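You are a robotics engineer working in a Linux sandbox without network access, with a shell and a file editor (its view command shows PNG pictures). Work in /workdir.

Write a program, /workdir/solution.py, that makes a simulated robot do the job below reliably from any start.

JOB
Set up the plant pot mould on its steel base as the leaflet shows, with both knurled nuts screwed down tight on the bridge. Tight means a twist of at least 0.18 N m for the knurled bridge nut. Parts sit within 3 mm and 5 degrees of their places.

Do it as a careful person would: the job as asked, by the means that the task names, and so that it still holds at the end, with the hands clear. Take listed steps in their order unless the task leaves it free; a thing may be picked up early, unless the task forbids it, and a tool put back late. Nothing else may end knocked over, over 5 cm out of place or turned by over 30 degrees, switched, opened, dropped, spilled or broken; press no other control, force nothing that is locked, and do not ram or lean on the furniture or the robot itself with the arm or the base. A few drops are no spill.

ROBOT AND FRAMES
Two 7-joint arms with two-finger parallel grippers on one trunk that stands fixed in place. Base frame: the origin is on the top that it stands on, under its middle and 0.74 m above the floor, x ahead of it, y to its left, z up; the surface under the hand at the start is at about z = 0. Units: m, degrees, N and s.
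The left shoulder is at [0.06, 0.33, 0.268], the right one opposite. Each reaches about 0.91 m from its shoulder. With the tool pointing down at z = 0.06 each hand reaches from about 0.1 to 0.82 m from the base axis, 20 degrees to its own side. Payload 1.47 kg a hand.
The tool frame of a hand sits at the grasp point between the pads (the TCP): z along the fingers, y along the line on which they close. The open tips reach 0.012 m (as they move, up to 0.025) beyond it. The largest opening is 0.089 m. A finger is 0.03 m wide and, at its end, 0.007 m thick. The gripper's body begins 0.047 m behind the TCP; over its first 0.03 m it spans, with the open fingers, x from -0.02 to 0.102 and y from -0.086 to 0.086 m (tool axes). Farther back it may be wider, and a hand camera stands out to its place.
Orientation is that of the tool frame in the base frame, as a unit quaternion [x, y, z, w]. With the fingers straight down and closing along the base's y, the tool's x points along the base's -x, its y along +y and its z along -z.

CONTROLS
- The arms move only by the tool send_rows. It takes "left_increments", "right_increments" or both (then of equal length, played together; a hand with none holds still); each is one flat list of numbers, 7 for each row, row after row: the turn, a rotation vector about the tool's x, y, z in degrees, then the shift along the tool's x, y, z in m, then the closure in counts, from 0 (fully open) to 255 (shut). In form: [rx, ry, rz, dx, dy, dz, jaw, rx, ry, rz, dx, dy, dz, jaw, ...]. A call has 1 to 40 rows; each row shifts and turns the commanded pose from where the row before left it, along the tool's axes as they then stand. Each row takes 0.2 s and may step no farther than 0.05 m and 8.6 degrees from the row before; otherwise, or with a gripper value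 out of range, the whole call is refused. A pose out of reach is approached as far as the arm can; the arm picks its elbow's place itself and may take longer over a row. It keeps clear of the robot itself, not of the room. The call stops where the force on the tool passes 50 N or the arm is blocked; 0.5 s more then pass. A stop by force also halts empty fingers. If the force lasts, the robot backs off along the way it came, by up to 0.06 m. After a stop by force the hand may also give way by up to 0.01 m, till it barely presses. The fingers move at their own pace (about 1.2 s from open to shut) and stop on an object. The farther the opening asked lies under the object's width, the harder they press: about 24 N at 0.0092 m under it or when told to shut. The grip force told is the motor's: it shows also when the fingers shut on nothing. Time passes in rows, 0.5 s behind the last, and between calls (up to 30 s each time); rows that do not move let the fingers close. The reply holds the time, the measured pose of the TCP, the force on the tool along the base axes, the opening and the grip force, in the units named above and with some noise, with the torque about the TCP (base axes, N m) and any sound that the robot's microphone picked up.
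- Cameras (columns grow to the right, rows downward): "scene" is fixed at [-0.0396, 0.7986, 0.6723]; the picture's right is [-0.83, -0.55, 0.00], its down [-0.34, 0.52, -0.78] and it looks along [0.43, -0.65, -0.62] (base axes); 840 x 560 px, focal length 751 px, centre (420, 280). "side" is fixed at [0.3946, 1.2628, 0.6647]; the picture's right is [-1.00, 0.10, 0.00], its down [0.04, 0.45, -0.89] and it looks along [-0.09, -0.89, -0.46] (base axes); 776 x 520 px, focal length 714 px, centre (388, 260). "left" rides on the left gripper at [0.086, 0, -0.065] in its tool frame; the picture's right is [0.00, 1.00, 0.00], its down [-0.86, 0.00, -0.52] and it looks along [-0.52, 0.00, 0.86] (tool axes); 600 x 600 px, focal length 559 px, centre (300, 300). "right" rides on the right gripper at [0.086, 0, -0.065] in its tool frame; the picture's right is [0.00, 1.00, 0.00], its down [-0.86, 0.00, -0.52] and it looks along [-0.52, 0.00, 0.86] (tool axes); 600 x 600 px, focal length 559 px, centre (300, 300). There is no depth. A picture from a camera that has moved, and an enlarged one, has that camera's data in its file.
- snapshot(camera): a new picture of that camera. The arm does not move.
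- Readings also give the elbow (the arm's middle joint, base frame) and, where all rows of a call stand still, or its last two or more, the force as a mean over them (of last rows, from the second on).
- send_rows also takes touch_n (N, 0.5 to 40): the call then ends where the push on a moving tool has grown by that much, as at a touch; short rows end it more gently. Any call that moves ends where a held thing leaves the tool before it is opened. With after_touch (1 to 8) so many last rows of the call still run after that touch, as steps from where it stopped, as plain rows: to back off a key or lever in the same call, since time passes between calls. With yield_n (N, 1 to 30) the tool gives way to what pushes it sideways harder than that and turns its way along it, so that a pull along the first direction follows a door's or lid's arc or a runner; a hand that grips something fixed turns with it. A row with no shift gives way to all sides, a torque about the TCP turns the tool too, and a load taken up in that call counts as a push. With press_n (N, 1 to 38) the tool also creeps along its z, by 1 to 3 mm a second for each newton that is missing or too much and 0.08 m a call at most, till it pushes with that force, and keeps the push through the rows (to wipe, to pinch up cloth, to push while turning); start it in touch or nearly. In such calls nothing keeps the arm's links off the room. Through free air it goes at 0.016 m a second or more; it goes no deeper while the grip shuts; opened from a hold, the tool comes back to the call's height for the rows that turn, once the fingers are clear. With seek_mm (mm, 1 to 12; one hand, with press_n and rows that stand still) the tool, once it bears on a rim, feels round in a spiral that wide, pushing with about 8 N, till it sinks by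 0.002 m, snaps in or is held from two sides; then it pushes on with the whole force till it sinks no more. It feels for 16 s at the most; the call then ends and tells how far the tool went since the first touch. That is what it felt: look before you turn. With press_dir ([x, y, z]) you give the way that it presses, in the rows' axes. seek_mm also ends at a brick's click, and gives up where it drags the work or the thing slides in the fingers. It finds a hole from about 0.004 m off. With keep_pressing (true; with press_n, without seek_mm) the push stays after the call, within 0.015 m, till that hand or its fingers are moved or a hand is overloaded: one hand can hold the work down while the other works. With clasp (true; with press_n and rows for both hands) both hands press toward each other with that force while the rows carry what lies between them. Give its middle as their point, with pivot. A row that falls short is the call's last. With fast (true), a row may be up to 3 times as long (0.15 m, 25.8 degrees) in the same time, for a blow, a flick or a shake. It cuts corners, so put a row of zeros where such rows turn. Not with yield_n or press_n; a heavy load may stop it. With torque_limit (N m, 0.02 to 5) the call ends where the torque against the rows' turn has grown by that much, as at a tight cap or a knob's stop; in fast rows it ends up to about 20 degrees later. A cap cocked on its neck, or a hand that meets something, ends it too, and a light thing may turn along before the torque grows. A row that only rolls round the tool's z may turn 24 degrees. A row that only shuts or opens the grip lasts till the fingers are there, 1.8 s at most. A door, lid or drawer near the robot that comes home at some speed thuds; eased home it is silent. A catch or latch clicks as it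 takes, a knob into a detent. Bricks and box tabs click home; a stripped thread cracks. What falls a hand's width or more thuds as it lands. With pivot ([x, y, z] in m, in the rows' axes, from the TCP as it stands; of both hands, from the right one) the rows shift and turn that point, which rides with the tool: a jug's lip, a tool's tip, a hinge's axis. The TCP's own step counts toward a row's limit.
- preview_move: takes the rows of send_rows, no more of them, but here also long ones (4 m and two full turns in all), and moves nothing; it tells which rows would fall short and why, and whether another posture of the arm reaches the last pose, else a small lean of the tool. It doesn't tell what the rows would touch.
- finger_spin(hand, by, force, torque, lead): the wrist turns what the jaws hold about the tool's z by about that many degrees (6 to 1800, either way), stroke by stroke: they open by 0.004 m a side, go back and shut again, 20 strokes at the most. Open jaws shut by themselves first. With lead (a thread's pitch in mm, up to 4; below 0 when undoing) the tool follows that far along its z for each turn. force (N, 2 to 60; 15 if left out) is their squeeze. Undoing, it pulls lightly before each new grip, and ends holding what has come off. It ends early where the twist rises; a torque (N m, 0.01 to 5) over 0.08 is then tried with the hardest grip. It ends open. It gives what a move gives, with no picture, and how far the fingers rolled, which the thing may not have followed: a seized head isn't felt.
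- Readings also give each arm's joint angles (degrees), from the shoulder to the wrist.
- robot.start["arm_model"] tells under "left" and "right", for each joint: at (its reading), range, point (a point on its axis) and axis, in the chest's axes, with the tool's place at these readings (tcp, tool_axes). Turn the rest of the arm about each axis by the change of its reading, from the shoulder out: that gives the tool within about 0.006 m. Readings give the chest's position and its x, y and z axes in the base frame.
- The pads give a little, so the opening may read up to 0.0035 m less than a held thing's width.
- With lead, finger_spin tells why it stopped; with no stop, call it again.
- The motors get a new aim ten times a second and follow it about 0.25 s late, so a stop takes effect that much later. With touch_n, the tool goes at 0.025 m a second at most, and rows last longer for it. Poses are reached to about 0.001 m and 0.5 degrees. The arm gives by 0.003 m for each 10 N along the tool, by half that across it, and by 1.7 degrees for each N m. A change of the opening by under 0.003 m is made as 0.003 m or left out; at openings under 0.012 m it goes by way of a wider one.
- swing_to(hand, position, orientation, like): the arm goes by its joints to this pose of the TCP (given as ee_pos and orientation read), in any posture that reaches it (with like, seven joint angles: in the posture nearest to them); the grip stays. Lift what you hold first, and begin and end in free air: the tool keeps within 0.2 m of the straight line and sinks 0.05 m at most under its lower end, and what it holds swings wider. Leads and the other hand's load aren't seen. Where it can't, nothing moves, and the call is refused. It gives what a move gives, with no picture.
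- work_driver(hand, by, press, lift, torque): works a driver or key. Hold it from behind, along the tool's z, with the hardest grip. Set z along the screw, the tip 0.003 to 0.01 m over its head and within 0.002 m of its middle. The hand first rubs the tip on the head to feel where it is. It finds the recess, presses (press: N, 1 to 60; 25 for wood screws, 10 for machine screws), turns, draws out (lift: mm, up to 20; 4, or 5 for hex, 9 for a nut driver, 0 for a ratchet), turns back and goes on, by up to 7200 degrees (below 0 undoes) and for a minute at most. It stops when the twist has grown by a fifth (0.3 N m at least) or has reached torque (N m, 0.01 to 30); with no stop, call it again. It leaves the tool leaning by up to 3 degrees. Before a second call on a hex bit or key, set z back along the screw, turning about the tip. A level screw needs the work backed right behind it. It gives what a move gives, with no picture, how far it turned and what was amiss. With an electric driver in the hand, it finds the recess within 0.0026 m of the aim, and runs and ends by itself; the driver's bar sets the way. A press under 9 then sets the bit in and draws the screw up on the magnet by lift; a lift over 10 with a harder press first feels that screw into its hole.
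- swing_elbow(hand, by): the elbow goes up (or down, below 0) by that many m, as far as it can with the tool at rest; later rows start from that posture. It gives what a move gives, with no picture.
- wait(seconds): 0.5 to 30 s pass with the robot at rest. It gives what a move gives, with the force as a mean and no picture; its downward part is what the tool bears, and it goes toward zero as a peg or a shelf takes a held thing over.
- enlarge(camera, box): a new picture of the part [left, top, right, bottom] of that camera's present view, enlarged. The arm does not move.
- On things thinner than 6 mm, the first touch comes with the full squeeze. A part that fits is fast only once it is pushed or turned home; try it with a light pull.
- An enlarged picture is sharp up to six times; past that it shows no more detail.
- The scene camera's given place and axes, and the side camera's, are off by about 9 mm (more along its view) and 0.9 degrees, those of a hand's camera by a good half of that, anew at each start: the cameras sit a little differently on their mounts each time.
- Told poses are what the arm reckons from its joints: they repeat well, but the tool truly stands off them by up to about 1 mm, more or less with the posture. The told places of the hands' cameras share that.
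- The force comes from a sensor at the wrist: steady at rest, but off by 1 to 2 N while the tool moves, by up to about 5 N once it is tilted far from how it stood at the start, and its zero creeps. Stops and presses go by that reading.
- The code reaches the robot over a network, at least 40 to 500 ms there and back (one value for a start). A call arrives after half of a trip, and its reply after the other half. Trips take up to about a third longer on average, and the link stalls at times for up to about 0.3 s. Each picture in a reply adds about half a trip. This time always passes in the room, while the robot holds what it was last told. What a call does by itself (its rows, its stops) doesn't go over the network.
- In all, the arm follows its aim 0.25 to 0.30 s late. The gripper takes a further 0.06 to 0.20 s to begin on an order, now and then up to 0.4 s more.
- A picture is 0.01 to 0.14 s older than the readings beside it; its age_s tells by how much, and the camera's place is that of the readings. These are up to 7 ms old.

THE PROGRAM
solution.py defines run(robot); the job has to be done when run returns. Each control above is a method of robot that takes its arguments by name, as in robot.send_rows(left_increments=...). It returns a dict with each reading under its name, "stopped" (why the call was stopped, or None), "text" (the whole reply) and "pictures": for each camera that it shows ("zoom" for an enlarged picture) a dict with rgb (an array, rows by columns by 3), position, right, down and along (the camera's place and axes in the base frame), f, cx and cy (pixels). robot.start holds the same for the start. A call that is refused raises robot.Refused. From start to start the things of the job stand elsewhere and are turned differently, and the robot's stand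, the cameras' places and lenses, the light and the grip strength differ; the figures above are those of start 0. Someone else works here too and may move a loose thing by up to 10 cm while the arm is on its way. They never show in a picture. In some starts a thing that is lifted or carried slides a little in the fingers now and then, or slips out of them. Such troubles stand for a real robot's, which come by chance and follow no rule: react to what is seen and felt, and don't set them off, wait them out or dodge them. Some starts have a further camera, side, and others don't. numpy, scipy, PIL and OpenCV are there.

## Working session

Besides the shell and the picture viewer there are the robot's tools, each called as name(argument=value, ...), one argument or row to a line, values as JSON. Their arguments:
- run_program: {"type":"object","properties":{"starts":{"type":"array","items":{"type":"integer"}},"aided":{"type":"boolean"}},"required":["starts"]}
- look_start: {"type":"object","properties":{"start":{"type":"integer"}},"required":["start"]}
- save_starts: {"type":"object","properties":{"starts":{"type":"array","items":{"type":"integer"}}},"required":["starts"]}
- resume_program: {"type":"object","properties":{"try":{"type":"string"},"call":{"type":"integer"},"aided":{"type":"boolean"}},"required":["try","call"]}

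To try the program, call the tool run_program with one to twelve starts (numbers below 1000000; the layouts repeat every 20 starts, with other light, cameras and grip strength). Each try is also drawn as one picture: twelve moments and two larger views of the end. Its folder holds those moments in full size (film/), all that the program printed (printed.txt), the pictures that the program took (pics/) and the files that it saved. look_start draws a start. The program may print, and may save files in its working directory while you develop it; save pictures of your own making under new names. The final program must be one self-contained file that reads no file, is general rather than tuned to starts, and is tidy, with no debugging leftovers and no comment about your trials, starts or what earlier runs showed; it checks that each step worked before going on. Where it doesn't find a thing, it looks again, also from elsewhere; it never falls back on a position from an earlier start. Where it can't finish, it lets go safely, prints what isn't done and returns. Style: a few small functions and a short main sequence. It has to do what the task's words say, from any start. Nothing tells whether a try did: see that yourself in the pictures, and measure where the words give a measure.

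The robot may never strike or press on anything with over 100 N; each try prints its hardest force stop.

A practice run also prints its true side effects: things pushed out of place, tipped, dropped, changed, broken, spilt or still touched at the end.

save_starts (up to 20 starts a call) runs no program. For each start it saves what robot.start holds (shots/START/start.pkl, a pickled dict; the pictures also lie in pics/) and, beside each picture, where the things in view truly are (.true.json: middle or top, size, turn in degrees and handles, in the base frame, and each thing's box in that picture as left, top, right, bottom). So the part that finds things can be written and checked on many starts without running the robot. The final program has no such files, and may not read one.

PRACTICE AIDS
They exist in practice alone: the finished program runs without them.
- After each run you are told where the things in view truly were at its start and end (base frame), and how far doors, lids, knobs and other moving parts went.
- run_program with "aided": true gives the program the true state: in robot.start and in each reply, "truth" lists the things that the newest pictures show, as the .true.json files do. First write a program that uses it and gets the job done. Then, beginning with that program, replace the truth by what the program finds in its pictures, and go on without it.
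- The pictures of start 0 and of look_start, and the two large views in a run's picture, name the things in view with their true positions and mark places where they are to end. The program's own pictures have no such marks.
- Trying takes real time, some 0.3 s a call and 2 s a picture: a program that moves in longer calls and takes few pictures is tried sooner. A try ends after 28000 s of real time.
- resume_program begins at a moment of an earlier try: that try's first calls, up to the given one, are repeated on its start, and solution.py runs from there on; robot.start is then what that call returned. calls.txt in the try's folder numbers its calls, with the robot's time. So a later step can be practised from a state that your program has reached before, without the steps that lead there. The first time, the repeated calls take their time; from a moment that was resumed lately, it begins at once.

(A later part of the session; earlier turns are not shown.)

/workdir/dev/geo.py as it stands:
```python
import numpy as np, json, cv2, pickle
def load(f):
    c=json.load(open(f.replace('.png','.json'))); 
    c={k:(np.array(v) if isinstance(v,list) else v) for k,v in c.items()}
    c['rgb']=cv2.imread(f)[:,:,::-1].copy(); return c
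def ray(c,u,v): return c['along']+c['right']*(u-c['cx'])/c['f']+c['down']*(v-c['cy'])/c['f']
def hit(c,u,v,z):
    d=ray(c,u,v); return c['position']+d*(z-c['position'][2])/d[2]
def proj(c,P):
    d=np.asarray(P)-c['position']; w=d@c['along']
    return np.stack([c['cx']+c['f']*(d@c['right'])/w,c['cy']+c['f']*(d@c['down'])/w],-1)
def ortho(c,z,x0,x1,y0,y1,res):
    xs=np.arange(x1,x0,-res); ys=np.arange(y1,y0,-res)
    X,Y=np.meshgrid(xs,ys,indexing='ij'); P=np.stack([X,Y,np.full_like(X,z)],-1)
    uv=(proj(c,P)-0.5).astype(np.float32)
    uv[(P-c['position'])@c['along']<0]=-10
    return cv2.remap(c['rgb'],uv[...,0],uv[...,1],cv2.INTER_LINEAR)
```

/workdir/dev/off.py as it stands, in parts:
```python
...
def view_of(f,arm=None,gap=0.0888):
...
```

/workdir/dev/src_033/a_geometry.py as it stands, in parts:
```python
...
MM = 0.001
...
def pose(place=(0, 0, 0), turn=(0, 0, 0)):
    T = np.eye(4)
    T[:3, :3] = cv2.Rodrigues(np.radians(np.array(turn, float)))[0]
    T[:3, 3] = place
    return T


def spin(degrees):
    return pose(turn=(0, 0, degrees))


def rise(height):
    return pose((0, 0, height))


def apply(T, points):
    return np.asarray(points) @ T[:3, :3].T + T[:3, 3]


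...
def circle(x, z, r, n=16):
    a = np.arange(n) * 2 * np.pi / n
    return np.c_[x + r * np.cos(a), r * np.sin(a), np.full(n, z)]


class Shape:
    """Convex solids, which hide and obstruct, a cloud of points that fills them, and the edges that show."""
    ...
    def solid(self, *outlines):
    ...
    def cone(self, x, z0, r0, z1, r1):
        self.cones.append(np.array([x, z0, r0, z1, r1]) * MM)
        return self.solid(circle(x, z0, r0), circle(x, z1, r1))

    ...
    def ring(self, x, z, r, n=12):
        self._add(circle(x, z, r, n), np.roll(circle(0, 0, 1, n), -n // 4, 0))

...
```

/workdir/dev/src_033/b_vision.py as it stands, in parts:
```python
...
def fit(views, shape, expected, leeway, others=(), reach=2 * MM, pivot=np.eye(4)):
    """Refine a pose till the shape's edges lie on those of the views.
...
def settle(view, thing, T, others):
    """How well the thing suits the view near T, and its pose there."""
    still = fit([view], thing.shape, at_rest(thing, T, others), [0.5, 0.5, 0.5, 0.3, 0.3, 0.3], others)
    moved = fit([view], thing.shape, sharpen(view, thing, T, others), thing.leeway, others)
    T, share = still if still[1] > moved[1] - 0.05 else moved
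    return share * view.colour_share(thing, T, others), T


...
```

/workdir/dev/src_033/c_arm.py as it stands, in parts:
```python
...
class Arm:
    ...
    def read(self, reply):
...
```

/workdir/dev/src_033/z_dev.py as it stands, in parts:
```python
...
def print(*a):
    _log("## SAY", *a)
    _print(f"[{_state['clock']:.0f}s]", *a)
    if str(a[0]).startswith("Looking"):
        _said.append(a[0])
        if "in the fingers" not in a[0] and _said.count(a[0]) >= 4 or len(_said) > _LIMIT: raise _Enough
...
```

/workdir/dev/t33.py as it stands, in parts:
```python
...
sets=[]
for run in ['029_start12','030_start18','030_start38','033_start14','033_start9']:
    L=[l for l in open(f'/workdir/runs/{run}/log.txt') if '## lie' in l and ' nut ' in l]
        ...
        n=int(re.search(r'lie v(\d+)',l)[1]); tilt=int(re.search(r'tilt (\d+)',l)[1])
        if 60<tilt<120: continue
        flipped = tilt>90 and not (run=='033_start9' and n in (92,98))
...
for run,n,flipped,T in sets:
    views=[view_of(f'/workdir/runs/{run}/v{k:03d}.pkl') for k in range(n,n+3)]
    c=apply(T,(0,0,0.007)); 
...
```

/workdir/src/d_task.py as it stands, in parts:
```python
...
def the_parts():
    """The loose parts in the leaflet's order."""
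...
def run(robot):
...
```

```bash
cd /workdir; grep "## " runs/034_start21/log.txt | cut -c1-200 | head -20; grep -v "  fit v\|settle" runs/034_start21/log.txt | awk -F'[[s]' '$2>=178 && $2<=275' | cut -c1-190; echo; grep "## " runs/034_start22/log.txt | cut -c1-200
```

```text
[53s 52r] ## mount left [-3.99  1.79  6.24  0.34 -0.14 -0.08]
[104s 93r] ## mount right [-1.05 -1.71 -0.19 -0.41 -0.04 -0.03]
[174s 159r] ## take half left 0.058
[178s 162r] ## DROP half [281.2 306.5 163. ] yaw -160.1 tilt [14.8   2.83]
[180s 163r] ## SAY Looking again: dev: the half isn't in the fingers.
[232s 226r] ## lie v25 half q 0.75 middle [323.5 327.6  24.7] up [ 0. -1. -0.] tilt 90 lowest 9.2
[266s 243r] ## take half left 0.064
[271s 249r] ## SAY Looking again: the half isn't in the fingers.
[330s 322r] ## lie v32 half q 0.67 middle [323.7 327.3  25. ] up [-0. -1.  0.] tilt 90 lowest 9.4
[362s 344r] ## take half left 0.064
[367s 349r] ## SAY Looking again: the half isn't in the fingers.
[430s 423r] ## lie v39 half q 0.68 middle [323.1 327.9  25.2] up [-0. -1.  0.] tilt 90 lowest 9.7
[464s 445r] ## take half left 0.064
[468s 449r] ## SAY Looking again: the half isn't in the fingers.
[530s 524r] ## lie v46 half q 0.67 middle [323.6 328.2  25. ] up [-0. -1.  0.] tilt 90 lowest 9.4
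[565s 544r] ## take half left 0.064
[571s 549r] ## SAY Looking again: the half isn't in the fingers.
[636s 621r] ## lie v53 half q 0.78 middle [322.4 328.8  24.8] up [-0. -1.  0.] tilt 90 lowest 9.3
[669s 641r] ## take half left 0.064
[674s 647r] ## SAY Looking again: the half isn't in the fingers.
[178s 162r]   left at [281.2 306.5 163. ] yaw -160.1 tilt [14.8   2.83] F [ 0.   0.1 -0.9] gap 57.9 J [5, -44, 14, 164, -5, 66, 36] 
[178s 162r] ## DROP half [281.2 306.5 163. ] yaw -160.1 tilt [14.8   2.83]
[180s 163r]   left at [315.5 315.7 163. ] yaw -159.9 tilt [6.04 3.4 ] F [-0.1  0.1  0. ] gap 78.3 J [2, -37, 5, 160, -3, 61, 28] ['heard: thud']
[180s 163r] ## SAY Looking again: dev: the half isn't in the fingers.
[182s 165r]   left at [315.3 316.  270.3] yaw -159.8 tilt [5.94 3.27] F [-0.1  0.3  0.1] gap 78.3 J [2, -42, 5, 144, -3, 81, 26] 
[184s 166r]   left at [469.2 420.4 329.7] yaw -179.9 tilt [ 0.   -0.11] F [-0.3  0.4 -0.3] gap 78.3 J [-11, -12, -1, 113, 0, 79, -12] 
[185s 166r]   left at [469.5 419.9 329.6] yaw 180.0 tilt [-0.11 -0.11] F [0.1 0.4 0.1] gap 88.5 J [-11, -12, -1, 113, 0, 79, -12] 
[186s 167r]   left at [469.5 419.9 329.6] yaw 180.0 tilt [-0.11 -0.11] F [0.1 0.2 0.1] gap 88.5 J [-11, -12, -1, 113, 0, 79, -12] 
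[186s 167r] view 21 left tool [469.5 419.9 329.6] yaw 180.0 tilt [-0.11 -0.11] gap 88.5
[188s 169r]   left at [469.5 181.8 329.8] yaw 180.0 tilt [-0.11 -0.11] F [0.  0.2 0.1] gap 88.5 J [19, -9, 1, 110, 0, 79, 20] 
[190s 169r]   left at [469.5 181.6 329.8] yaw 180.0 tilt [-0.11 -0.11] F [-0.1  0.4  0.1] gap 88.5 J [19, -9, 1, 110, 0, 79, 20] 
[190s 170r] view 22 left tool [469.5 181.6 329.8] yaw 180.0 tilt [-0.11 -0.11] gap 88.5
[192s 172r]   left at [363.8 541.2 330. ] yaw -145.1 tilt [0.11 0.03] F [0.2 0.4 0. ] gap 88.5 J [-34, -21, -1, 121, 0, 80, 0] 
[195s 174r]   right at [ 470.8 -151.   330.1] yaw -180.0 tilt [ 0.11 -0.11] F [-0.6  0.   0.5] gap 88.8 J [22, -6, 1, 107, 0, 79, 23] 
[196s 174r]   right at [ 470.7 -150.8  330.1] yaw -180.0 tilt [ 0.11 -0.11] F [-0.3  0.1  0.4] gap 88.8 J [22, -6, 1, 107, 0, 79, 23] 
[196s 175r] view 23 right tool [ 470.7 -150.8  330.1] yaw -180.0 tilt [ 0.11 -0.11] gap 88.8
[198s 176r]   right at [469.8  59.8 329.6] yaw 180.0 tilt [-0.   -0.11] F [-0.4 -0.1  0.7] gap 88.8 J [43, 18, 1, 77, 0, 85, 44] 
[199s 177r]   right at [470.3  58.7 329.7] yaw -180.0 tilt [ 0.11 -0.11] F [-0.5  0.   0.6] gap 88.8 J [42, 18, 1, 77, 0, 85, 44] 
[199s 178r] view 24 right tool [470.3  58.7 329.7] yaw -180.0 tilt [ 0.11 -0.11] gap 88.8
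[199s 189r] #  find base [221.1 117.    9.1] yaw 56.4 tilt [-0.1   0.38]
[199s 191r] #  find half [346.1 335.5   9.1] yaw 107.5 tilt [0.11 0.1 ]
[215s 198r]   right at [ 430.7 -329.3  330.2] yaw 180.0 tilt [-0.   -0.11] F [-0.4  0.2  0.7] gap 88.8 J [0, -21, 0, 121, 0, 80, 0] 
[218s 201r]   left at [370.9 328.5 269.3] yaw -60.2 tilt [ 0.15 20.01] F [0.2 0.2 0.3] gap 88.5 J [-2, -15, 2, 124, 0, 91, 120] 
[220s 202r]   left at [371.8 328.8 270.1] yaw -60.2 tilt [ 0.15 20.01] F [-0.1  0.1  0.3] gap 72.3 J [-2, -15, 2, 124, 0, 91, 120] 
[221s 203r]   left at [372.  328.6 154. ] yaw -60.2 tilt [ 0.21 20.11] F [0.4 0.4 0.1] gap 72.3 J [-3, -8, 3, 137, 0, 71, 120] 
[222s 204r]   left at [371.2 328.8 154. ] yaw -60.2 tilt [ 0.1  19.91] F [0.2 0.3 0.1] gap 72.3 J [-3, -9, 3, 137, 0, 71, 120] 
[222s 204r] view 25 left tool [371.2 328.8 154. ] yaw -60.2 tilt [ 0.1  19.91] gap 72.3
[226s 206r]   left at [371.1 328.3 153.6] yaw 179.8 tilt [-0.07 19.81] F [0.3 0.3 0.2] gap 72.3 J [4, -9, -4, 137, 0, 71, 0] 
[228s 207r]   left at [371.2 328.3 153.7] yaw 179.9 tilt [-0.1  19.81] F [0.2 0.4 0.1] gap 72.3 J [4, -9, -4, 137, 0, 71, 1] 
[228s 208r] view 26 left tool [371.2 328.3 153.7] yaw 179.9 tilt [-0.1  19.81] gap 72.3
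[231s 210r]   left at [371.2 329.2 153.6] yaw 59.9 tilt [-0.05 20.18] F [0.  0.3 0.3] gap 72.3 J [11, -8, -11, 137, -1, 71, -119] 
[232s 211r]   left at [371.3 329.3 153.7] yaw 60.1 tilt [-0.04 20.08] F [0.  0.2 0.3] gap 72.3 J [11, -8, -11, 137, -1, 71, -118] 
[232s 212r] view 27 left tool [371.3 329.3 153.7] yaw 60.1 tilt [-0.04 20.08] gap 72.3
[232s 226r] ## lie v25 half q 0.75 middle [323.5 327.6  24.7] up [ 0. -1. -0.] tilt 90 lowest 9.2
[250s 235r]   left at [371.3 329.9 270.2] yaw 60.1 tilt [-0.04 20.08] F [-0.2  0.4 -0.1] gap 72.3 J [14, -15, -13, 124, -2, 91, -117] 
[254s 237r]   left at [346.9 335.  269.7] yaw -162.0 tilt [-7.75 23.8 ] F [-0.1  0.2  0.1] gap 72.3 J [-3, -16, -2, 125, 5, 95, 12] 
[255s 238r]   left at [346.9 335.  269.7] yaw -161.8 tilt [-7.89 23.77] F [-0.2  0.2  0.2] gap 78.3 J [-3, -16, -2, 125, 5, 95, 12] 
[263s 242r]   left at [347.5 334.4  72.4] yaw -161.8 tilt [-7.79 23.9 ] F [ 0.  -0.1  0.1] gap 78.3 J [-3, 1, -2, 143, 6, 60, 9] 
[266s 243r]   left at [331.2 329.1  35.8] yaw -161.8 tilt [-7.79 23.9 ] F [-0.1  0.1  0.1] gap 78.3 J [-2, 4, -2, 148, 8, 53, 8] 
[266s 243r] ## take half left 0.064
[268s 246r]   left at [332.4 329.7  37.4] yaw -161.8 tilt [-7.66 23.81] F [1.1 1.2 3.2] gap 57.3 J [-2, 4, -2, 148, 8, 53, 8] 
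[269s 248r]   left at [331.3 329.1  36.6] yaw -161.8 tilt [-7.66 23.81] F [0.  0.3 0.1] gap 71.7 J [-2, 4, -2, 148, 8, 53, 8] 
[271s 249r]   left at [347.7 335.   72.7] yaw -161.8 tilt [-7.78 23.79] F [-0.2  0.3 -0.1] gap 71.7 J [-3, 1, -2, 143, 6, 60, 9] 
[271s 249r] ## SAY Looking again: the half isn't in the fingers.
[274s 251r]   left at [347.8 335.1 269.2] yaw -161.8 tilt [-7.74 23.57] F [0.  0.2 0.1] gap 71.7 J [-3, -16, -2, 125, 5, 95, 12] 

[52s 50r] ## mount left [4.82 7.3  4.44 0.07 0.1  0.06]
[108s 92r] ## mount right [-6.83  1.6  -9.37 -0.51 -0.08 -0.05]
[184s 166r] ## lie v19 nut q 0.61 middle [ 492.  -141.6   16.3] up [-0. -0.  1.] tilt 0 lowest 8.4
[212s 184r] ## take half left 0.058
[216s 188r] ## DROP half [279.3 355.9 150.7] yaw -160.3 tilt [0.34 8.09]
[217s 189r] ## SAY Looking again: dev: the half isn't in the fingers.
[275s 248r] ## lie v28 half q 0.82 middle [273.9 361.1  31.8] up [-0. -0.  1.] tilt 0 lowest 9.0
[305s 269r] ## take half left 0.058
[330s 304r] ## in half True (0, 0) [-0.4 -0.3 -1.5 -0.  -0.2 -0.1]
[360s 326r] ## take half right 0.058
[364s 331r] ## DROP half [276.5 -23.9 181.9] yaw -15.1 tilt [ 0.11 -0.02]
[365s 332r] ## SAY Looking again: dev: the half isn't in the fingers.
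[427s 398r] ## lie v43 half q 0.74 middle [206.5  92.3  40.1] up [-0.01 -0.    1.  ] tilt 1 lowest 16.8
[457s 418r] ## take half right 0.058
[485s 452r] ## in half True (0, 0) [ 0.2  0.1 -1.5  0.   0.   0.1]
[514s 474r] ## take collar left 0.082
[518s 478r] ## DROP collar [451.7 454.7 104.2] yaw -101.8 tilt [ 9.84 -1.92]
[520s 480r] ## SAY Looking again: dev: the collar isn't in the fingers.
[578s 546r] ## lie v58 collar q 0.80 middle [461.8 460.3  16.8] up [-0.  0.  1.] tilt 0 lowest 8.8
[604s 562r] ## take collar left 0.082
[647s 616r] ## in collar True (0, 0) [ 0.6 -5.1 -1.6  0.3 -0.6 -0.8]
[652s 622r] ## SAY Looking again: the collar doesn't sit right.
[708s 680r] ## lie v70 nut q 0.61 middle [ 492.  -141.4   16.5] up [-0.    0.01  1.  ] tilt 1 lowest 8.5
[734s 698r] ## take collar right 0.082
[752s 718r] ## in collar True (0, 0) [ 0.3  0.5 -0.7 -0.3 -0.2  0.2]
[777s 737r] ## take core right 0.016
[780s 741r] ## DROP core [419.4 -62.4 178.9] yaw -150.1 tilt [-3.16 24.38]
[781s 742r] ## SAY Looking again: dev: the core isn't in the fingers.
[856s 826r] ## lie v84 core q 0.66 middle [447.3 -26.5  25.6] up [-0.    1.    0.09] tilt 85 lowest 8.9
[878s 843r] ## take core left 0.036000000000000004
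[880s 844r] ## spot core [414. -45.  10.] tilt 7
[919s 879r] ## lie v87 core q 0.85 middle [414.  -45.2  40.4] up [-0. -0.  1.] tilt 0 lowest 10.1
[946s 896r] ## take core right 0.016
[949s 900r] ## DROP core [414.3 -46.1 194.2] yaw -70.1 tilt [-9.4  -1.82]
[950s 901r] ## SAY Looking again: dev: the core isn't in the fingers.
[1014s 965r] ## lie v96 core q 0.84 middle [404.9 -54.6  40.5] up [0. 0. 1.] tilt 0 lowest 10.3
[1045s 992r] ## lie v99 nut q 0.60 middle [ 492.1 -141.5   16.3] up [-0. -0.  1.] tilt 0 lowest 8.4
[1073s 1011r] ## take core left 0.016
[1076s 1015r] ## DROP core [403.9 -54.9 164. ] yaw 140.2 tilt [6.97 3.08]
[1078s 1017r] ## SAY Looking again: dev: the core isn't in the fingers.
[1154s 1100r] ## lie v108 core q 0.69 middle [462.6 -33.6  26.1] up [-0.01  1.    0.09] tilt 85 lowest 9.4
[1184s 1125r] ## lie v111 nut q 0.52 middle [ 491.9 -141.6   16.3] up [ 0.01 -0.    1.  ] tilt 1 lowest 8.3
[1217s 1148r] ## take core left 0.036000000000000004
[1219s 1150r] ## spot core [434. -45.  10.] tilt 7
[1260s 1187r] ## lie v114 core q 0.69 middle [435.3 -44.   40.2] up [-0. -0.  1.] tilt 0 lowest 9.9
[1282s 1202r] ## take core right 0.016
[1311s 1234r] ## in core True (0, 0) [-0.6  0.2 -2.1  0.2  0.3  0.1]
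[1339s 1254r] ## take bridge left 0.024
[1342s 1257r] ## DROP bridge [427.6 166.7 162.3] yaw 89.8 tilt [-0.08  0.24]
[1343s 1259r] ## SAY Looking again: dev: the bridge isn't in the fingers.
[1411s 1329r] ## lie v129 bridge q 0.68 middle [424.9 165.   25. ] up [-0.    0.01  1.  ] tilt 0 lowest 18.9
[1443s 1355r] ## lie v132 nut q 0.61 middle [ 492.1 -141.6   16.2] up [-0.  0.  1.] tilt 0 lowest 8.3
[1470s 1371r] ## take bridge right 0.024
[1476s 1376r] ## SAY Looking again: the bridge isn't in the fingers.
[1547s 1444r] ## lie v141 bridge q 0.71 middle [425.3 167.7  25.2] up [-0.   -0.01  1.  ] tilt 1 lowest 19.0
[1580s 1468r] ## lie v144 nut q 0.52 middle [ 492.  -141.5   16.3] up [-0.01 -0.01  1.  ] tilt 1 lowest 8.3
[1610s 1484r] ## take bridge left 0.024
[1630s 1507r] ## in bridge True (0, 0) [ 0.2  0.4 -0.9  0.3 -0.1  0.1]
[1660s 1526r] ## take nut right 0.028
[1663s 1529r] ## DROP nut [476.7  19.4 136.7] yaw -119.7 tilt [ 27.02 -11.9 ]
[1664s 1530r] ## SAY Looking again: dev: the nut isn't in the fingers.
[1732s 1594r] ## lie v158 nut q 0.87 middle [479.6  41.9  17.2] up [0. 0. 1.] tilt 0 lowest 9.3
[1760s 1612r] ## take nut left 0.028
[1766s 1617r] ## SAY Looking again: the nut isn't in the fingers.
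[1828s 1677r] ## lie v167 nut q 0.72 middle [482.1  38.3  17. ] up [ 0. -0.  1.] tilt 0 lowest 9.1
[1862s 1702r] ## lie v170 nut q 0.58 middle [ 492.  -141.4   16.3] up [0. 0. 1.] tilt 0 lowest 8.4
[1888s 1719r] ## take nut right 0.028
[1899s 1731r] ## SAY Looking again: the nut isn't in the fingers.
[1964s 1789r] ## lie v179 nut q 0.65 middle [441.3  56.3  16.3] up [0. 0. 1.] tilt 0 lowest 8.4
[1991s 1806r] ## take nut right 0.028
[2013s 1832r] ## in nut True (0, 0) [ 1.4  0.2  6.2  0.3 -0.3 -0.3]
[2037s 1848r] ## take nut right 0.028
[2043s 1852r] ## SAY Looking again: the nut isn't in the fingers.
[2110s 1918r] ## lie v192 nut q 0.50 middle [194.9 114.   19.1] up [-0.62  0.13 -0.78] tilt 141 lowest 6.4
[2110s 1926r] ## SAY Looking again: no hand can get at the nut.
[2188s 1998r] ## lie v199 nut q 0.50 middle [194.9 113.   12.4] up [-0.1   0.61 -0.79] tilt 142 lowest -0.2
[2188s 2003r] ## SAY Looking again: no hand can get at the nut.
[2265s 2075r] ## lie v206 nut q 0.50 middle [193.9 114.   10.4] up [ 0.04  0.38 -0.92] tilt 158 lowest -0.1
[2265s 2081r] ## SAY Looking again: no hand can get at the nut.
[2342s 2151r] ## lie v213 nut q 0.50 middle [190.9 117.   14.4] up [-0.15  0.93 -0.34] tilt 110 lowest -0.2
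[2342s 2155r] ## SAY Looking again: no hand can get at the nut.
```

View /workdir/runs/034_start21/film.png

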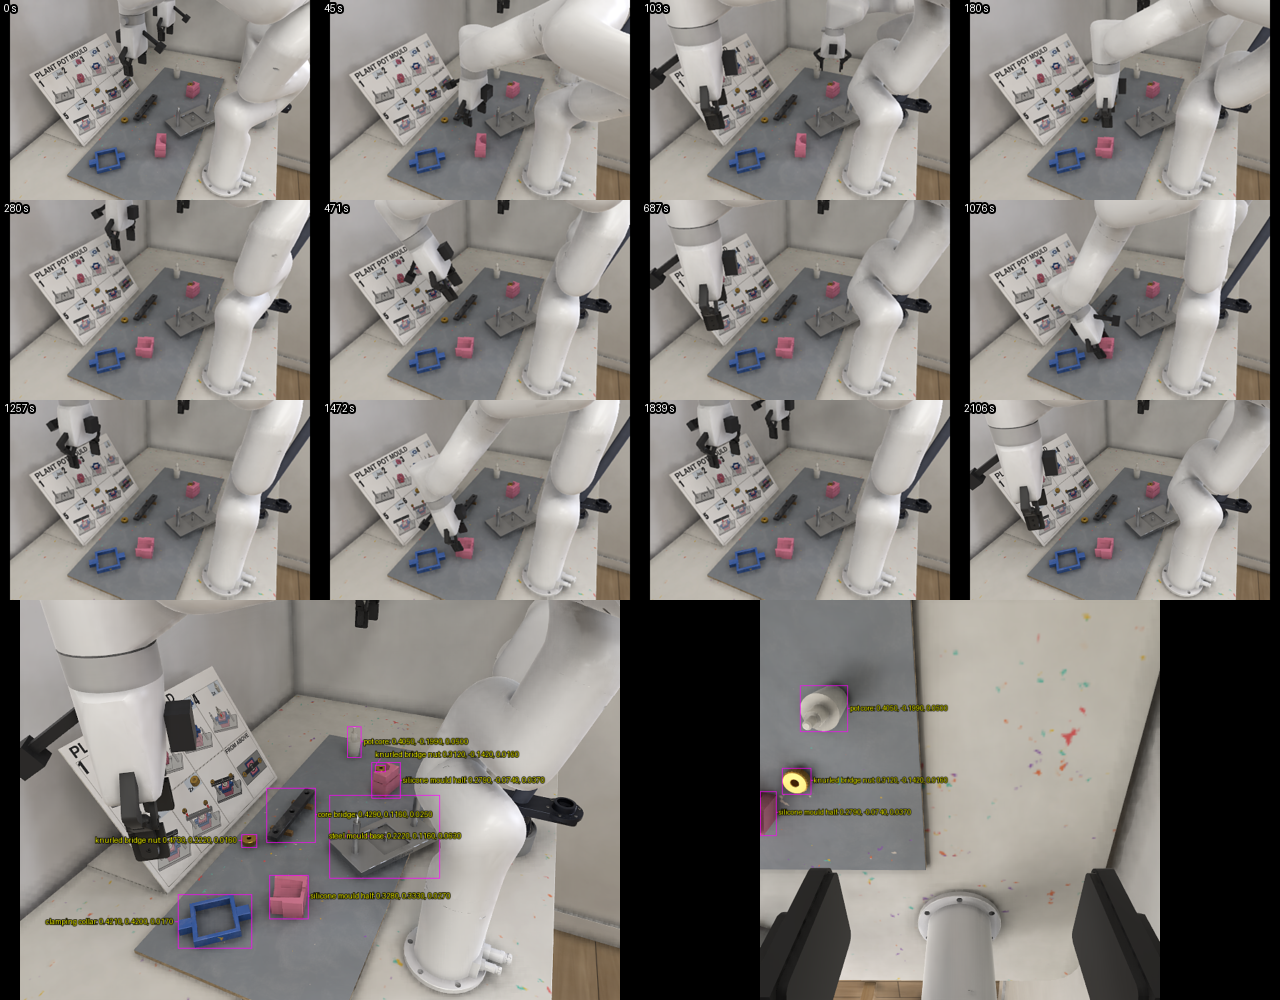

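```bash
cd /workdir; python3 - <<'E'
import cv2, numpy as np,pickle
A=[cv2.imread(f'runs/034_start21/v{n:03d}.jpg')[:450] for n in (25,26,27)]
B=[cv2.imdecode(pickle.load(open(f'runs/034_start21/v{n:03d}.pkl','rb'))['png'],1)[:450] for n in (25,26,27)]
cv2.imwrite('dev/a.png',np.vstack([np.hstack(A),np.hstack(B)]))
E
grep -A1 "## take half" runs/034_start21/log.txt | grep -o "F \[.*gap [0-9.]*" | head -20; grep -h -A1 "## take" runs/034_start22/log.txt | grep -o "take.*\|F \[.*gap [0-9.]*" | paste - -
```

```text
F [-0.3  0.2  0.2] gap 57.9
F [1.1 1.2 3.2] gap 57.3
F [1.3 0.9 3. ] gap 56.7
F [1.1 1.1 3.1] gap 57.3
F [-0.9  0.8  4. ] gap 57.6
F [0.1 1.  0.1] gap 56.7
F [-0.7  1.   3.3] gap 57.3
F [0.3 1.1 0.1] gap 56.4
F [-0.6  1.2  4.3] gap 56.7
F [-0.9  0.8  4.6] gap 57.3
F [-0.1  0.9  4.1] gap 56.7
F [0.5 1.4 4.5] gap 57.3
F [0.4 2.1 3.6] gap 56.7
F [-0.4  0.7  1.1] gap 56.7
F [-0.3  0.   4.4] gap 57.3
F [-1.1  1.   4.5] gap 57.6
F [-0.6  1.1  1.6] gap 57.3
F [-0.4  1.6  1.5] gap 57.3
F [0.7 2.2 3.8] gap 57.3
F [0.2 2.5 3.6] gap 57.3
take half left 0.058	F [-0.1 -0.1  0.5] gap 58.1
take half left 0.058	F [0.2 0.2 0.1] gap 58.1
take half right 0.058	F [ 0.  -0.1  0.1] gap 58.1
take half right 0.058	F [0.1 0.  0.4] gap 58.1
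take collar left 0.082	F [-0.6  0.8  0.9] gap 82.1
take collar left 0.082	F [-0.6  0.5  0.5] gap 82.1
take collar right 0.082	F [0.3 0.  0.6] gap 82.1
take core right 0.016	F [ 0.4 -0.1  0.2] gap 15.9
take core left 0.036000000000000004	F [-0.8  1.   1.3] gap 35.5
take core right 0.016	F [ 0.2 -0.1  0.6] gap 15.5
take core left 0.016	F [-0.8  0.7  0.4] gap 15.5
take core left 0.036000000000000004	F [-0.2  0.9  0.3] gap 35.5
take core right 0.016	F [0.5 0.  0.6] gap 15.9
take bridge left 0.024	F [-0.7  1.2  0.2] gap 24.1
take bridge right 0.024	F [ 0.2 -0.3  1.2] gap 24.1
take bridge left 0.024	F [-0.5  0.7  1. ] gap 24.1
take nut right 0.028	F [ 0.3 -0.1  0.9] gap 27.8
take nut left 0.028	F [-0.4  0.6  2. ] gap 28.1
take nut right 0.028	F [0.4 0.  1.1] gap 27.8
take nut right 0.028	F [0.1 0.1 1. ] gap 28.1
take nut right 0.028	F [0.3 0.  1.1] gap 27.8
```

View /workdir/dev/a.png

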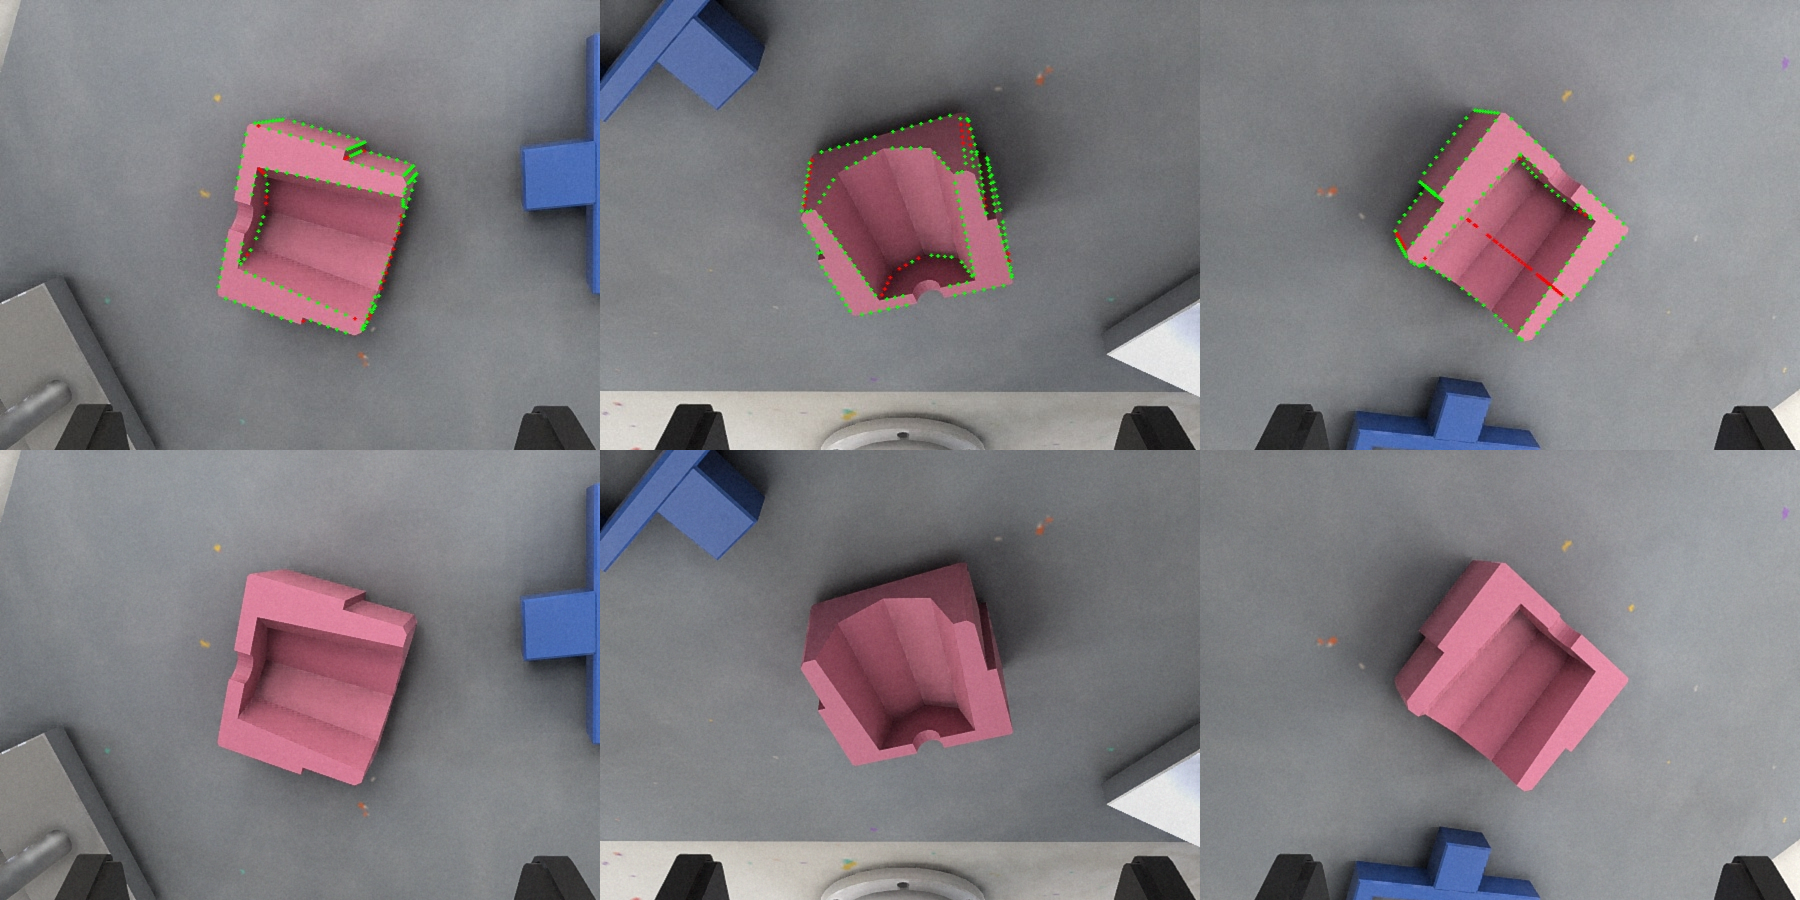

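```bash
cd /workdir; grep "view 1[5-9] \|view 2[01] \|view 18[89] \|view 19[01] \|settle v1[5-8] nut\|settle v1[89][0189] nut" runs/034_start22/log.txt | cut -c1-150; python3 - <<'E'
import cv2, numpy as np,pickle
A=[cv2.imread(f'runs/034_start22/v{n:03d}.jpg') for n in (17,18,19)]
cv2.imwrite('dev/a.png',np.hstack(A))
E
```

```text
[120s 99r] view 15 left tool [470.2 419.8 329.8] yaw 180.0 tilt [-0.   -0.11] gap 88.8
[123s 101r] view 16 left tool [469.8 179.9 329.9] yaw 180.0 tilt [-0.   -0.11] gap 88.8
[131s 106r] view 17 right tool [ 470.2 -150.   329.9] yaw 179.9 tilt [0.   0.11] gap 88.8
[135s 108r] view 18 right tool [470.3  59.7 329.9] yaw 179.9 tilt [0.   0.11] gap 88.8
[135s 136r]    settle v17 nut q 0.41 [475.4  19.9   8.9] yaw -0.0 tilt [-0.    0.02] by [ 0.4 -0.1 -0.1 -0.   0.  -0. ]
[135s 136r]    settle v18 nut q 0.31 [475.1  20.    9. ] yaw 0.0 tilt [-0.  0.] by [ 0.1 -0.  -0.  -0.   0.   0. ]
[135s 136r]    settle v16 nut q 0.49 [476.   19.9   9. ] yaw 0.0 tilt [0.03 0.03] by [ 1.  -0.1  0.   0.   0.   0. ]
[135s 136r]    settle v17 nut q 0.30 [ 491.7 -141.4    9. ] yaw 0.0 tilt [0.02 0.02] by [ 1.7 -1.4  0.   0.   0.   0. ]
[135s 137r]    settle v17 nut q 0.30 [ 491.7 -141.4    9. ] yaw 0.0 tilt [0.02 0.02] by [ 1.7 -1.4  0.   0.   0.   0. ]
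[174s 155r] view 19 right tool [ 493.5 -142.5   77. ] yaw -36.6 tilt [ 0.11 -0.04] gap 42.2
[179s 158r] view 20 right tool [ 493.3 -142.2   76.7] yaw -156.7 tilt [-0.05  0.22] gap 42.2
[184s 162r] view 21 right tool [ 493.2 -142.3   76.6] yaw 83.8 tilt [ 0. -0.] gap 42.2
[2051s 1857r] view 188 left tool [469.2 420.2 330.1] yaw -179.9 tilt [0.11 0.  ] gap 88.8
[2055s 1859r] view 189 left tool [469.8 181.1 329.9] yaw -179.9 tilt [0.11 0.  ] gap 88.8
[2064s 1865r] view 190 right tool [ 469.9 -150.6  329.5] yaw 180.0 tilt [0. 0.] gap 88.8
[2067s 1867r] view 191 right tool [470.   60.  330.3] yaw 180.0 tilt [0. 0.] gap 88.8
[2067s 1886r]    settle v190 nut q 0.26 [ 492.7 -140.1    9. ] yaw 0.0 tilt [0.02 0.03] by [-2.3 -0.1  0.   0.   0.   0. ]
[2067s 1886r]    settle v189 nut q 0.50 [170.   90.    8.7] yaw 0.0 tilt [-0.15 -0.54] by [ 0.  -0.  -0.3 -0.2 -0.5 -0. ]
[2067s 1886r]    settle v191 nut q 0.50 [170.  140.    8.5] yaw 0.0 tilt [-0.15 -0.54] by [ 0.  -0.  -0.5 -0.2 -0.5 -0. ]
[2067s 1886r]    settle v189 nut q 0.50 [170.  100.    8.7] yaw 0.0 tilt [-0.15 -0.54] by [ 0.  -0.  -0.3 -0.2 -0.5 -0. ]
[2067s 1886r]    settle v189 nut q 0.01 [127.9 107.4 108.2] yaw 3.7 tilt [-0.15 -0.55] by [ 0.  -0.1  0.   0.  -0.  -0. ]
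[2067s 1886r]    settle v191 nut q 0.01 [127.9 107.6 108.3] yaw 3.7 tilt [-0.15 -0.55] by [-0.   0.1  0.  -0.  -0.  -0. ]
[2145s 1969r]    settle v198 nut q 0.50 [165.  135.    8.5] yaw 0.0 tilt [-0.16 -0.58] by [ 0.  -0.  -0.5 -0.2 -0.6 -0. ]
[2145s 1969r]    settle v198 nut q 0.01 [128.  107.5 108.1] yaw 3.8 tilt [-0.17 -0.58] by [ 0.1  0.1 -0.1 -0.   0.   0. ]
```

View /workdir/dev/a.png

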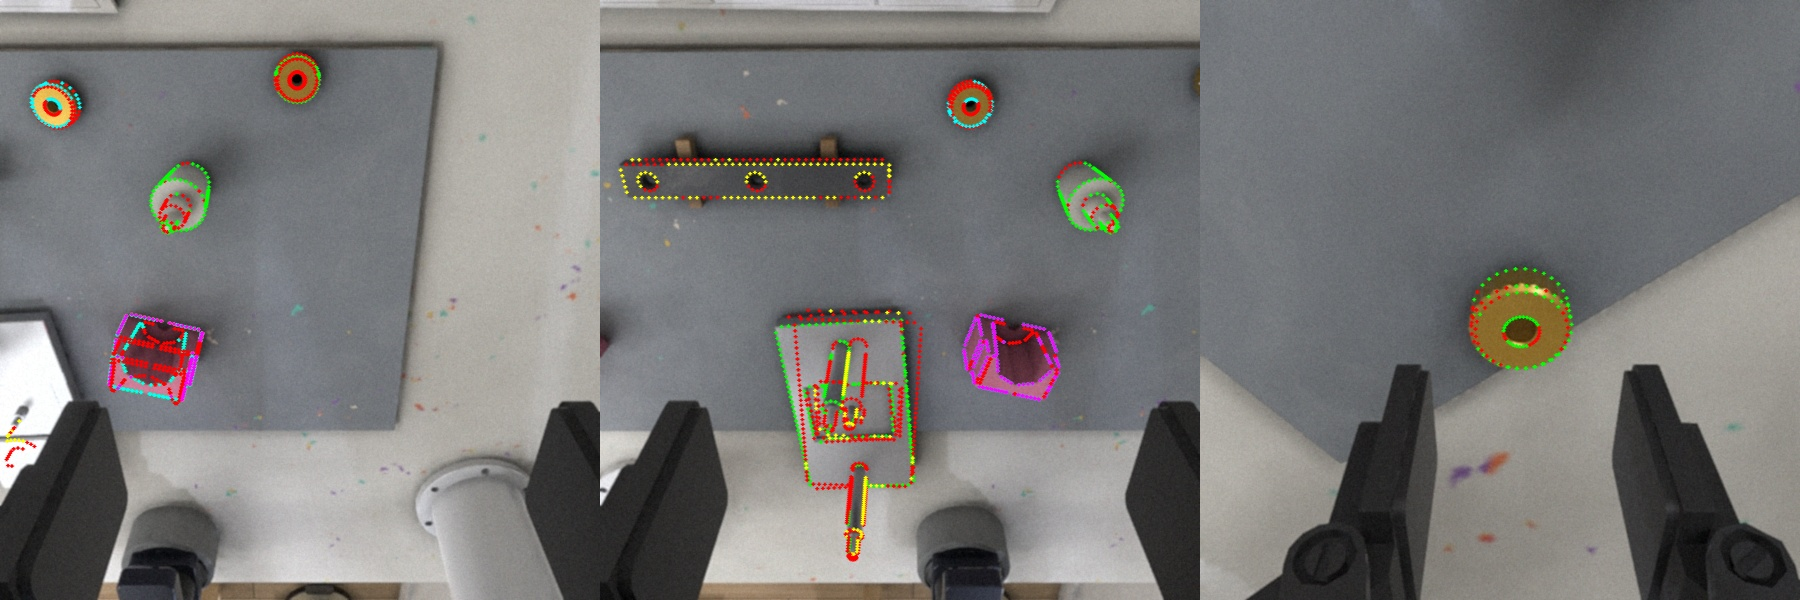

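```bash
cd /workdir/dev; cat > t36.py <<'E'
from off import *
from multiprocessing import Pool
def mk(rings):
    s = Shape().cone(0, 3, 14, 12.6, 14)
    s.solid(circle(0, 0, 5.5), circle(0, 3, 13.5), circle(0, 12.6, 13.5), circle(0, 14, 12.8))
    for z,r,n in rings: s.ring(0, z, r, n)
    return s
VAR={'old':[(0,5,16),(3,14,32),(12.6,14,32),(14,12.8,16),(14,5,16)],'dense':[(0,5,32),(3,14,32),(12.6,14,32),(14,12.8,32),(14,5,32)],
 'rim':[(3,14,32),(12.6,14,32)],'rim+4.3':[(3,14,32),(12.6,14,32),(14,4.2,16)],'rim+4.6':[(3,14,32),(12.6,14,32),(14,4.6,16)]}
def job(run):
    F=pickle.load(open(run+'/fits.pkl','rb')); out=[]; done=set()
    for f in F:
        if f['name']=='nut' and f['view']<22 and not f.get('held') and abs(f['T'][2,3]-0.009)<0.003 and f['q']!=0.5:
            key=(f['view'],tuple((f['T'][:2,3]*50).round()))
            if key in done: continue
            done.add(key)
            v=view_of(f"{run}/v{f['view']:03d}.pkl")
            if v.tool[2,3]<0.3: continue
            q=[]
            for k,r in VAR.items():
                nut=the_parts()[-1]; nut.shape=mk(r)
                q.append(settle(v,nut,pose((0.001,-0.001,0))@f['T'],[])[0])
            out.append(q)
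    return run[-14:],np.array(out)
runs=[r for r in sorted(glob.glob('/workdir/runs/0[23]*')) if glob.glob(r+'/v014.pkl') and '## mount' in open(r+'/log.txt').read()]
print(list(VAR))
with Pool(2) as p:
    for r,o in p.imap(job,runs): print(r,len(o),o.min(0),o.mean(0),flush=True)
E
export OMP_NUM_THREADS=1; time timeout 550 python3 t36.py
```

```text
['old', 'dense', 'rim', 'rim+4.3', 'rim+4.6']
ns/023_start12 3 [0.47 0.47 0.5  0.59 0.55] [0.57 0.51 0.68 0.72 0.68]
ns/023_start13 3 [0.37 0.4  0.44 0.5  0.42] [0.49 0.48 0.64 0.71 0.59]
ns/023_start14 3 [0.41 0.3  0.66 0.7  0.63] [0.46 0.37 0.68 0.73 0.63]
ns/023_start15 3 [0.35 0.28 0.38 0.53 0.51] [0.46 0.39 0.62 0.7  0.62]
ns/023_start17 5 [0.37 0.34 0.51 0.53 0.37] [0.49 0.42 0.6  0.66 0.54]
ns/023_start38 6 [0.36 0.4  0.26 0.42 0.42] [0.57 0.52 0.64 0.69 0.63]
ns/030_start14 4 [0.43 0.31 0.63 0.68 0.6 ] [0.5  0.42 0.67 0.72 0.62]
ns/030_start18 6 [0.34 0.48 0.41 0.32 0.39] [0.6  0.59 0.69 0.73 0.67]
ns/030_start38 6 [0.37 0.4  0.35 0.4  0.37] [0.55 0.52 0.62 0.65 0.59]
uns/030_start9 4 [0.41 0.3  0.59 0.61 0.56] [0.59 0.51 0.72 0.76 0.72]
ns/032_start18 6 [0.45 0.48 0.25 0.36 0.4 ] [0.61 0.58 0.68 0.72 0.68]
uns/032_start9 4 [0.41 0.32 0.53 0.6  0.58] [0.56 0.5  0.71 0.75 0.71]
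ns/033_start14 4 [0.42 0.29 0.66 0.66 0.63] [0.49 0.4  0.67 0.74 0.65]
uns/033_start9 4 [0.43 0.33 0.53 0.62 0.6 ] [0.57 0.48 0.7  0.74 0.7 ]
ns/034_start21 4 [0.44 0.39 0.44 0.54 0.55] [0.53 0.46 0.61 0.67 0.61]
ns/034_start22 4 [0.41 0.3  0.52 0.66 0.56] [0.46 0.37 0.65 0.73 0.6 ]
real	0m20.748s
user	0m38.296s
sys	0m1.609s
```

```bash
cd /workdir/dev; cat > t37.py <<'E'
exec(open('t33.py').read().split("nut=the_parts")[0].replace("'033_start9']","'033_start9','034_start22']").replace("if 60<tilt<120: continue","if 60<tilt<120 or 'q 0.50' in l: continue"))
exec(open('t36.py').read().split("VAR=")[0])
from multiprocessing import Pool
R=[(3,14,32),(12.6,14,32)]
VAR={'dense':R+[(0,5,32),(14,12.8,32),(14,5,32)],
 '4.2':R+[(0.25,4.2,32),(13.75,4.2,32)],
 '4.2+12.8/16':R+[(0.25,4.2,32),(13.75,4.2,32),(14,12.8,16)],
 '4.2+12.8/32':R+[(0.25,4.2,32),(13.75,4.2,32),(14,12.8,32)],
 'all':R+[(0.25,4.2,16),(13.75,4.2,16),(0,5,32),(14,12.8,32),(14,5,32)],
 'all32':R+[(0.25,4.2,32),(13.75,4.2,32),(0,5,32),(14,12.8,32),(14,5,32)]}
def job(k):
    sh=mk(VAR[k]); out=[]; Q=[]
    for run,n,flipped,T in sets:
        V=[view_of(f'/workdir/runs/{run}/v{k:03d}.pkl') for k in range(n,n+3)]
        c=apply(T,(0,0,0.007)); q=[]
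        for S0 in (pose((*c[:2],0.009)),pose((*c[:2],0.023),(180,0,0))):
            q.append(max(fit(V,sh,rise(dz)@S0@spin(a),[5,5,5,10,10,10],[],3*MM)[1] for dz,a in ((-0.002,0),(0,10),(0.002,20))))
        out.append((q[0]-q[1])*(-1 if flipped else 1)); Q.append(max(q))
    return k,np.array(out), round(min(out),2), round(np.mean(Q),2)
with Pool(2) as p:
    for r in p.imap(job,list(VAR)): print(*r,flush=True)
E
export OMP_NUM_THREADS=1; time timeout 550 python3 t37.py
```

```text
dense [0.18 0.13 0.19 0.24 0.27 0.2  0.19 0.19 0.18 0.15 0.17 0.17 0.21 0.08 0.11 0.2  0.06 0.08 0.05 0.01 0.11 0.07 0.16 0.13 0.05 0.08] 0.01 0.72
4.2 [ 0.22  0.12  0.11 -0.01 -0.02  0.02  0.06  0.06  0.06 -0.03  0.14  0.13  0.19  0.08  0.1   0.04  0.09  0.12  0.1   0.16  0.11  0.03  0.04  0.03  0.15  0.06] -0.03 0.72
4.2+12.8/16 [ 0.28  0.06  0.06 -0.02 -0.01  0.04  0.03  0.06  0.07 -0.01  0.18  0.15  0.21  0.04  0.05  0.03  0.09  0.06  0.06  0.13  0.08 -0.    0.05  0.01  0.1   0.01] -0.02 0.7
4.2+12.8/32 [ 0.33  0.03  0.04  0.03  0.02  0.05  0.05  0.05  0.05  0.03  0.22  0.16  0.23  0.02  0.04  0.02  0.04  0.05  0.04  0.08  0.07  0.03  0.04 -0.01  0.04  0.02] -0.01 0.68
all [0.23 0.17 0.2  0.25 0.24 0.23 0.19 0.18 0.19 0.17 0.15 0.18 0.23 0.08 0.12 0.2  0.11 0.12 0.07 0.07 0.1  0.09 0.2  0.1  0.07 0.1 ] 0.07 0.7
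all32 [0.28 0.24 0.24 0.24 0.25 0.24 0.22 0.23 0.2  0.16 0.18 0.19 0.24 0.11 0.11 0.21 0.14 0.14 0.07 0.07 0.11 0.08 0.18 0.1  0.12 0.13] 0.07 0.69
real	0m29.757s
user	0m55.869s
sys	0m0.208s
```

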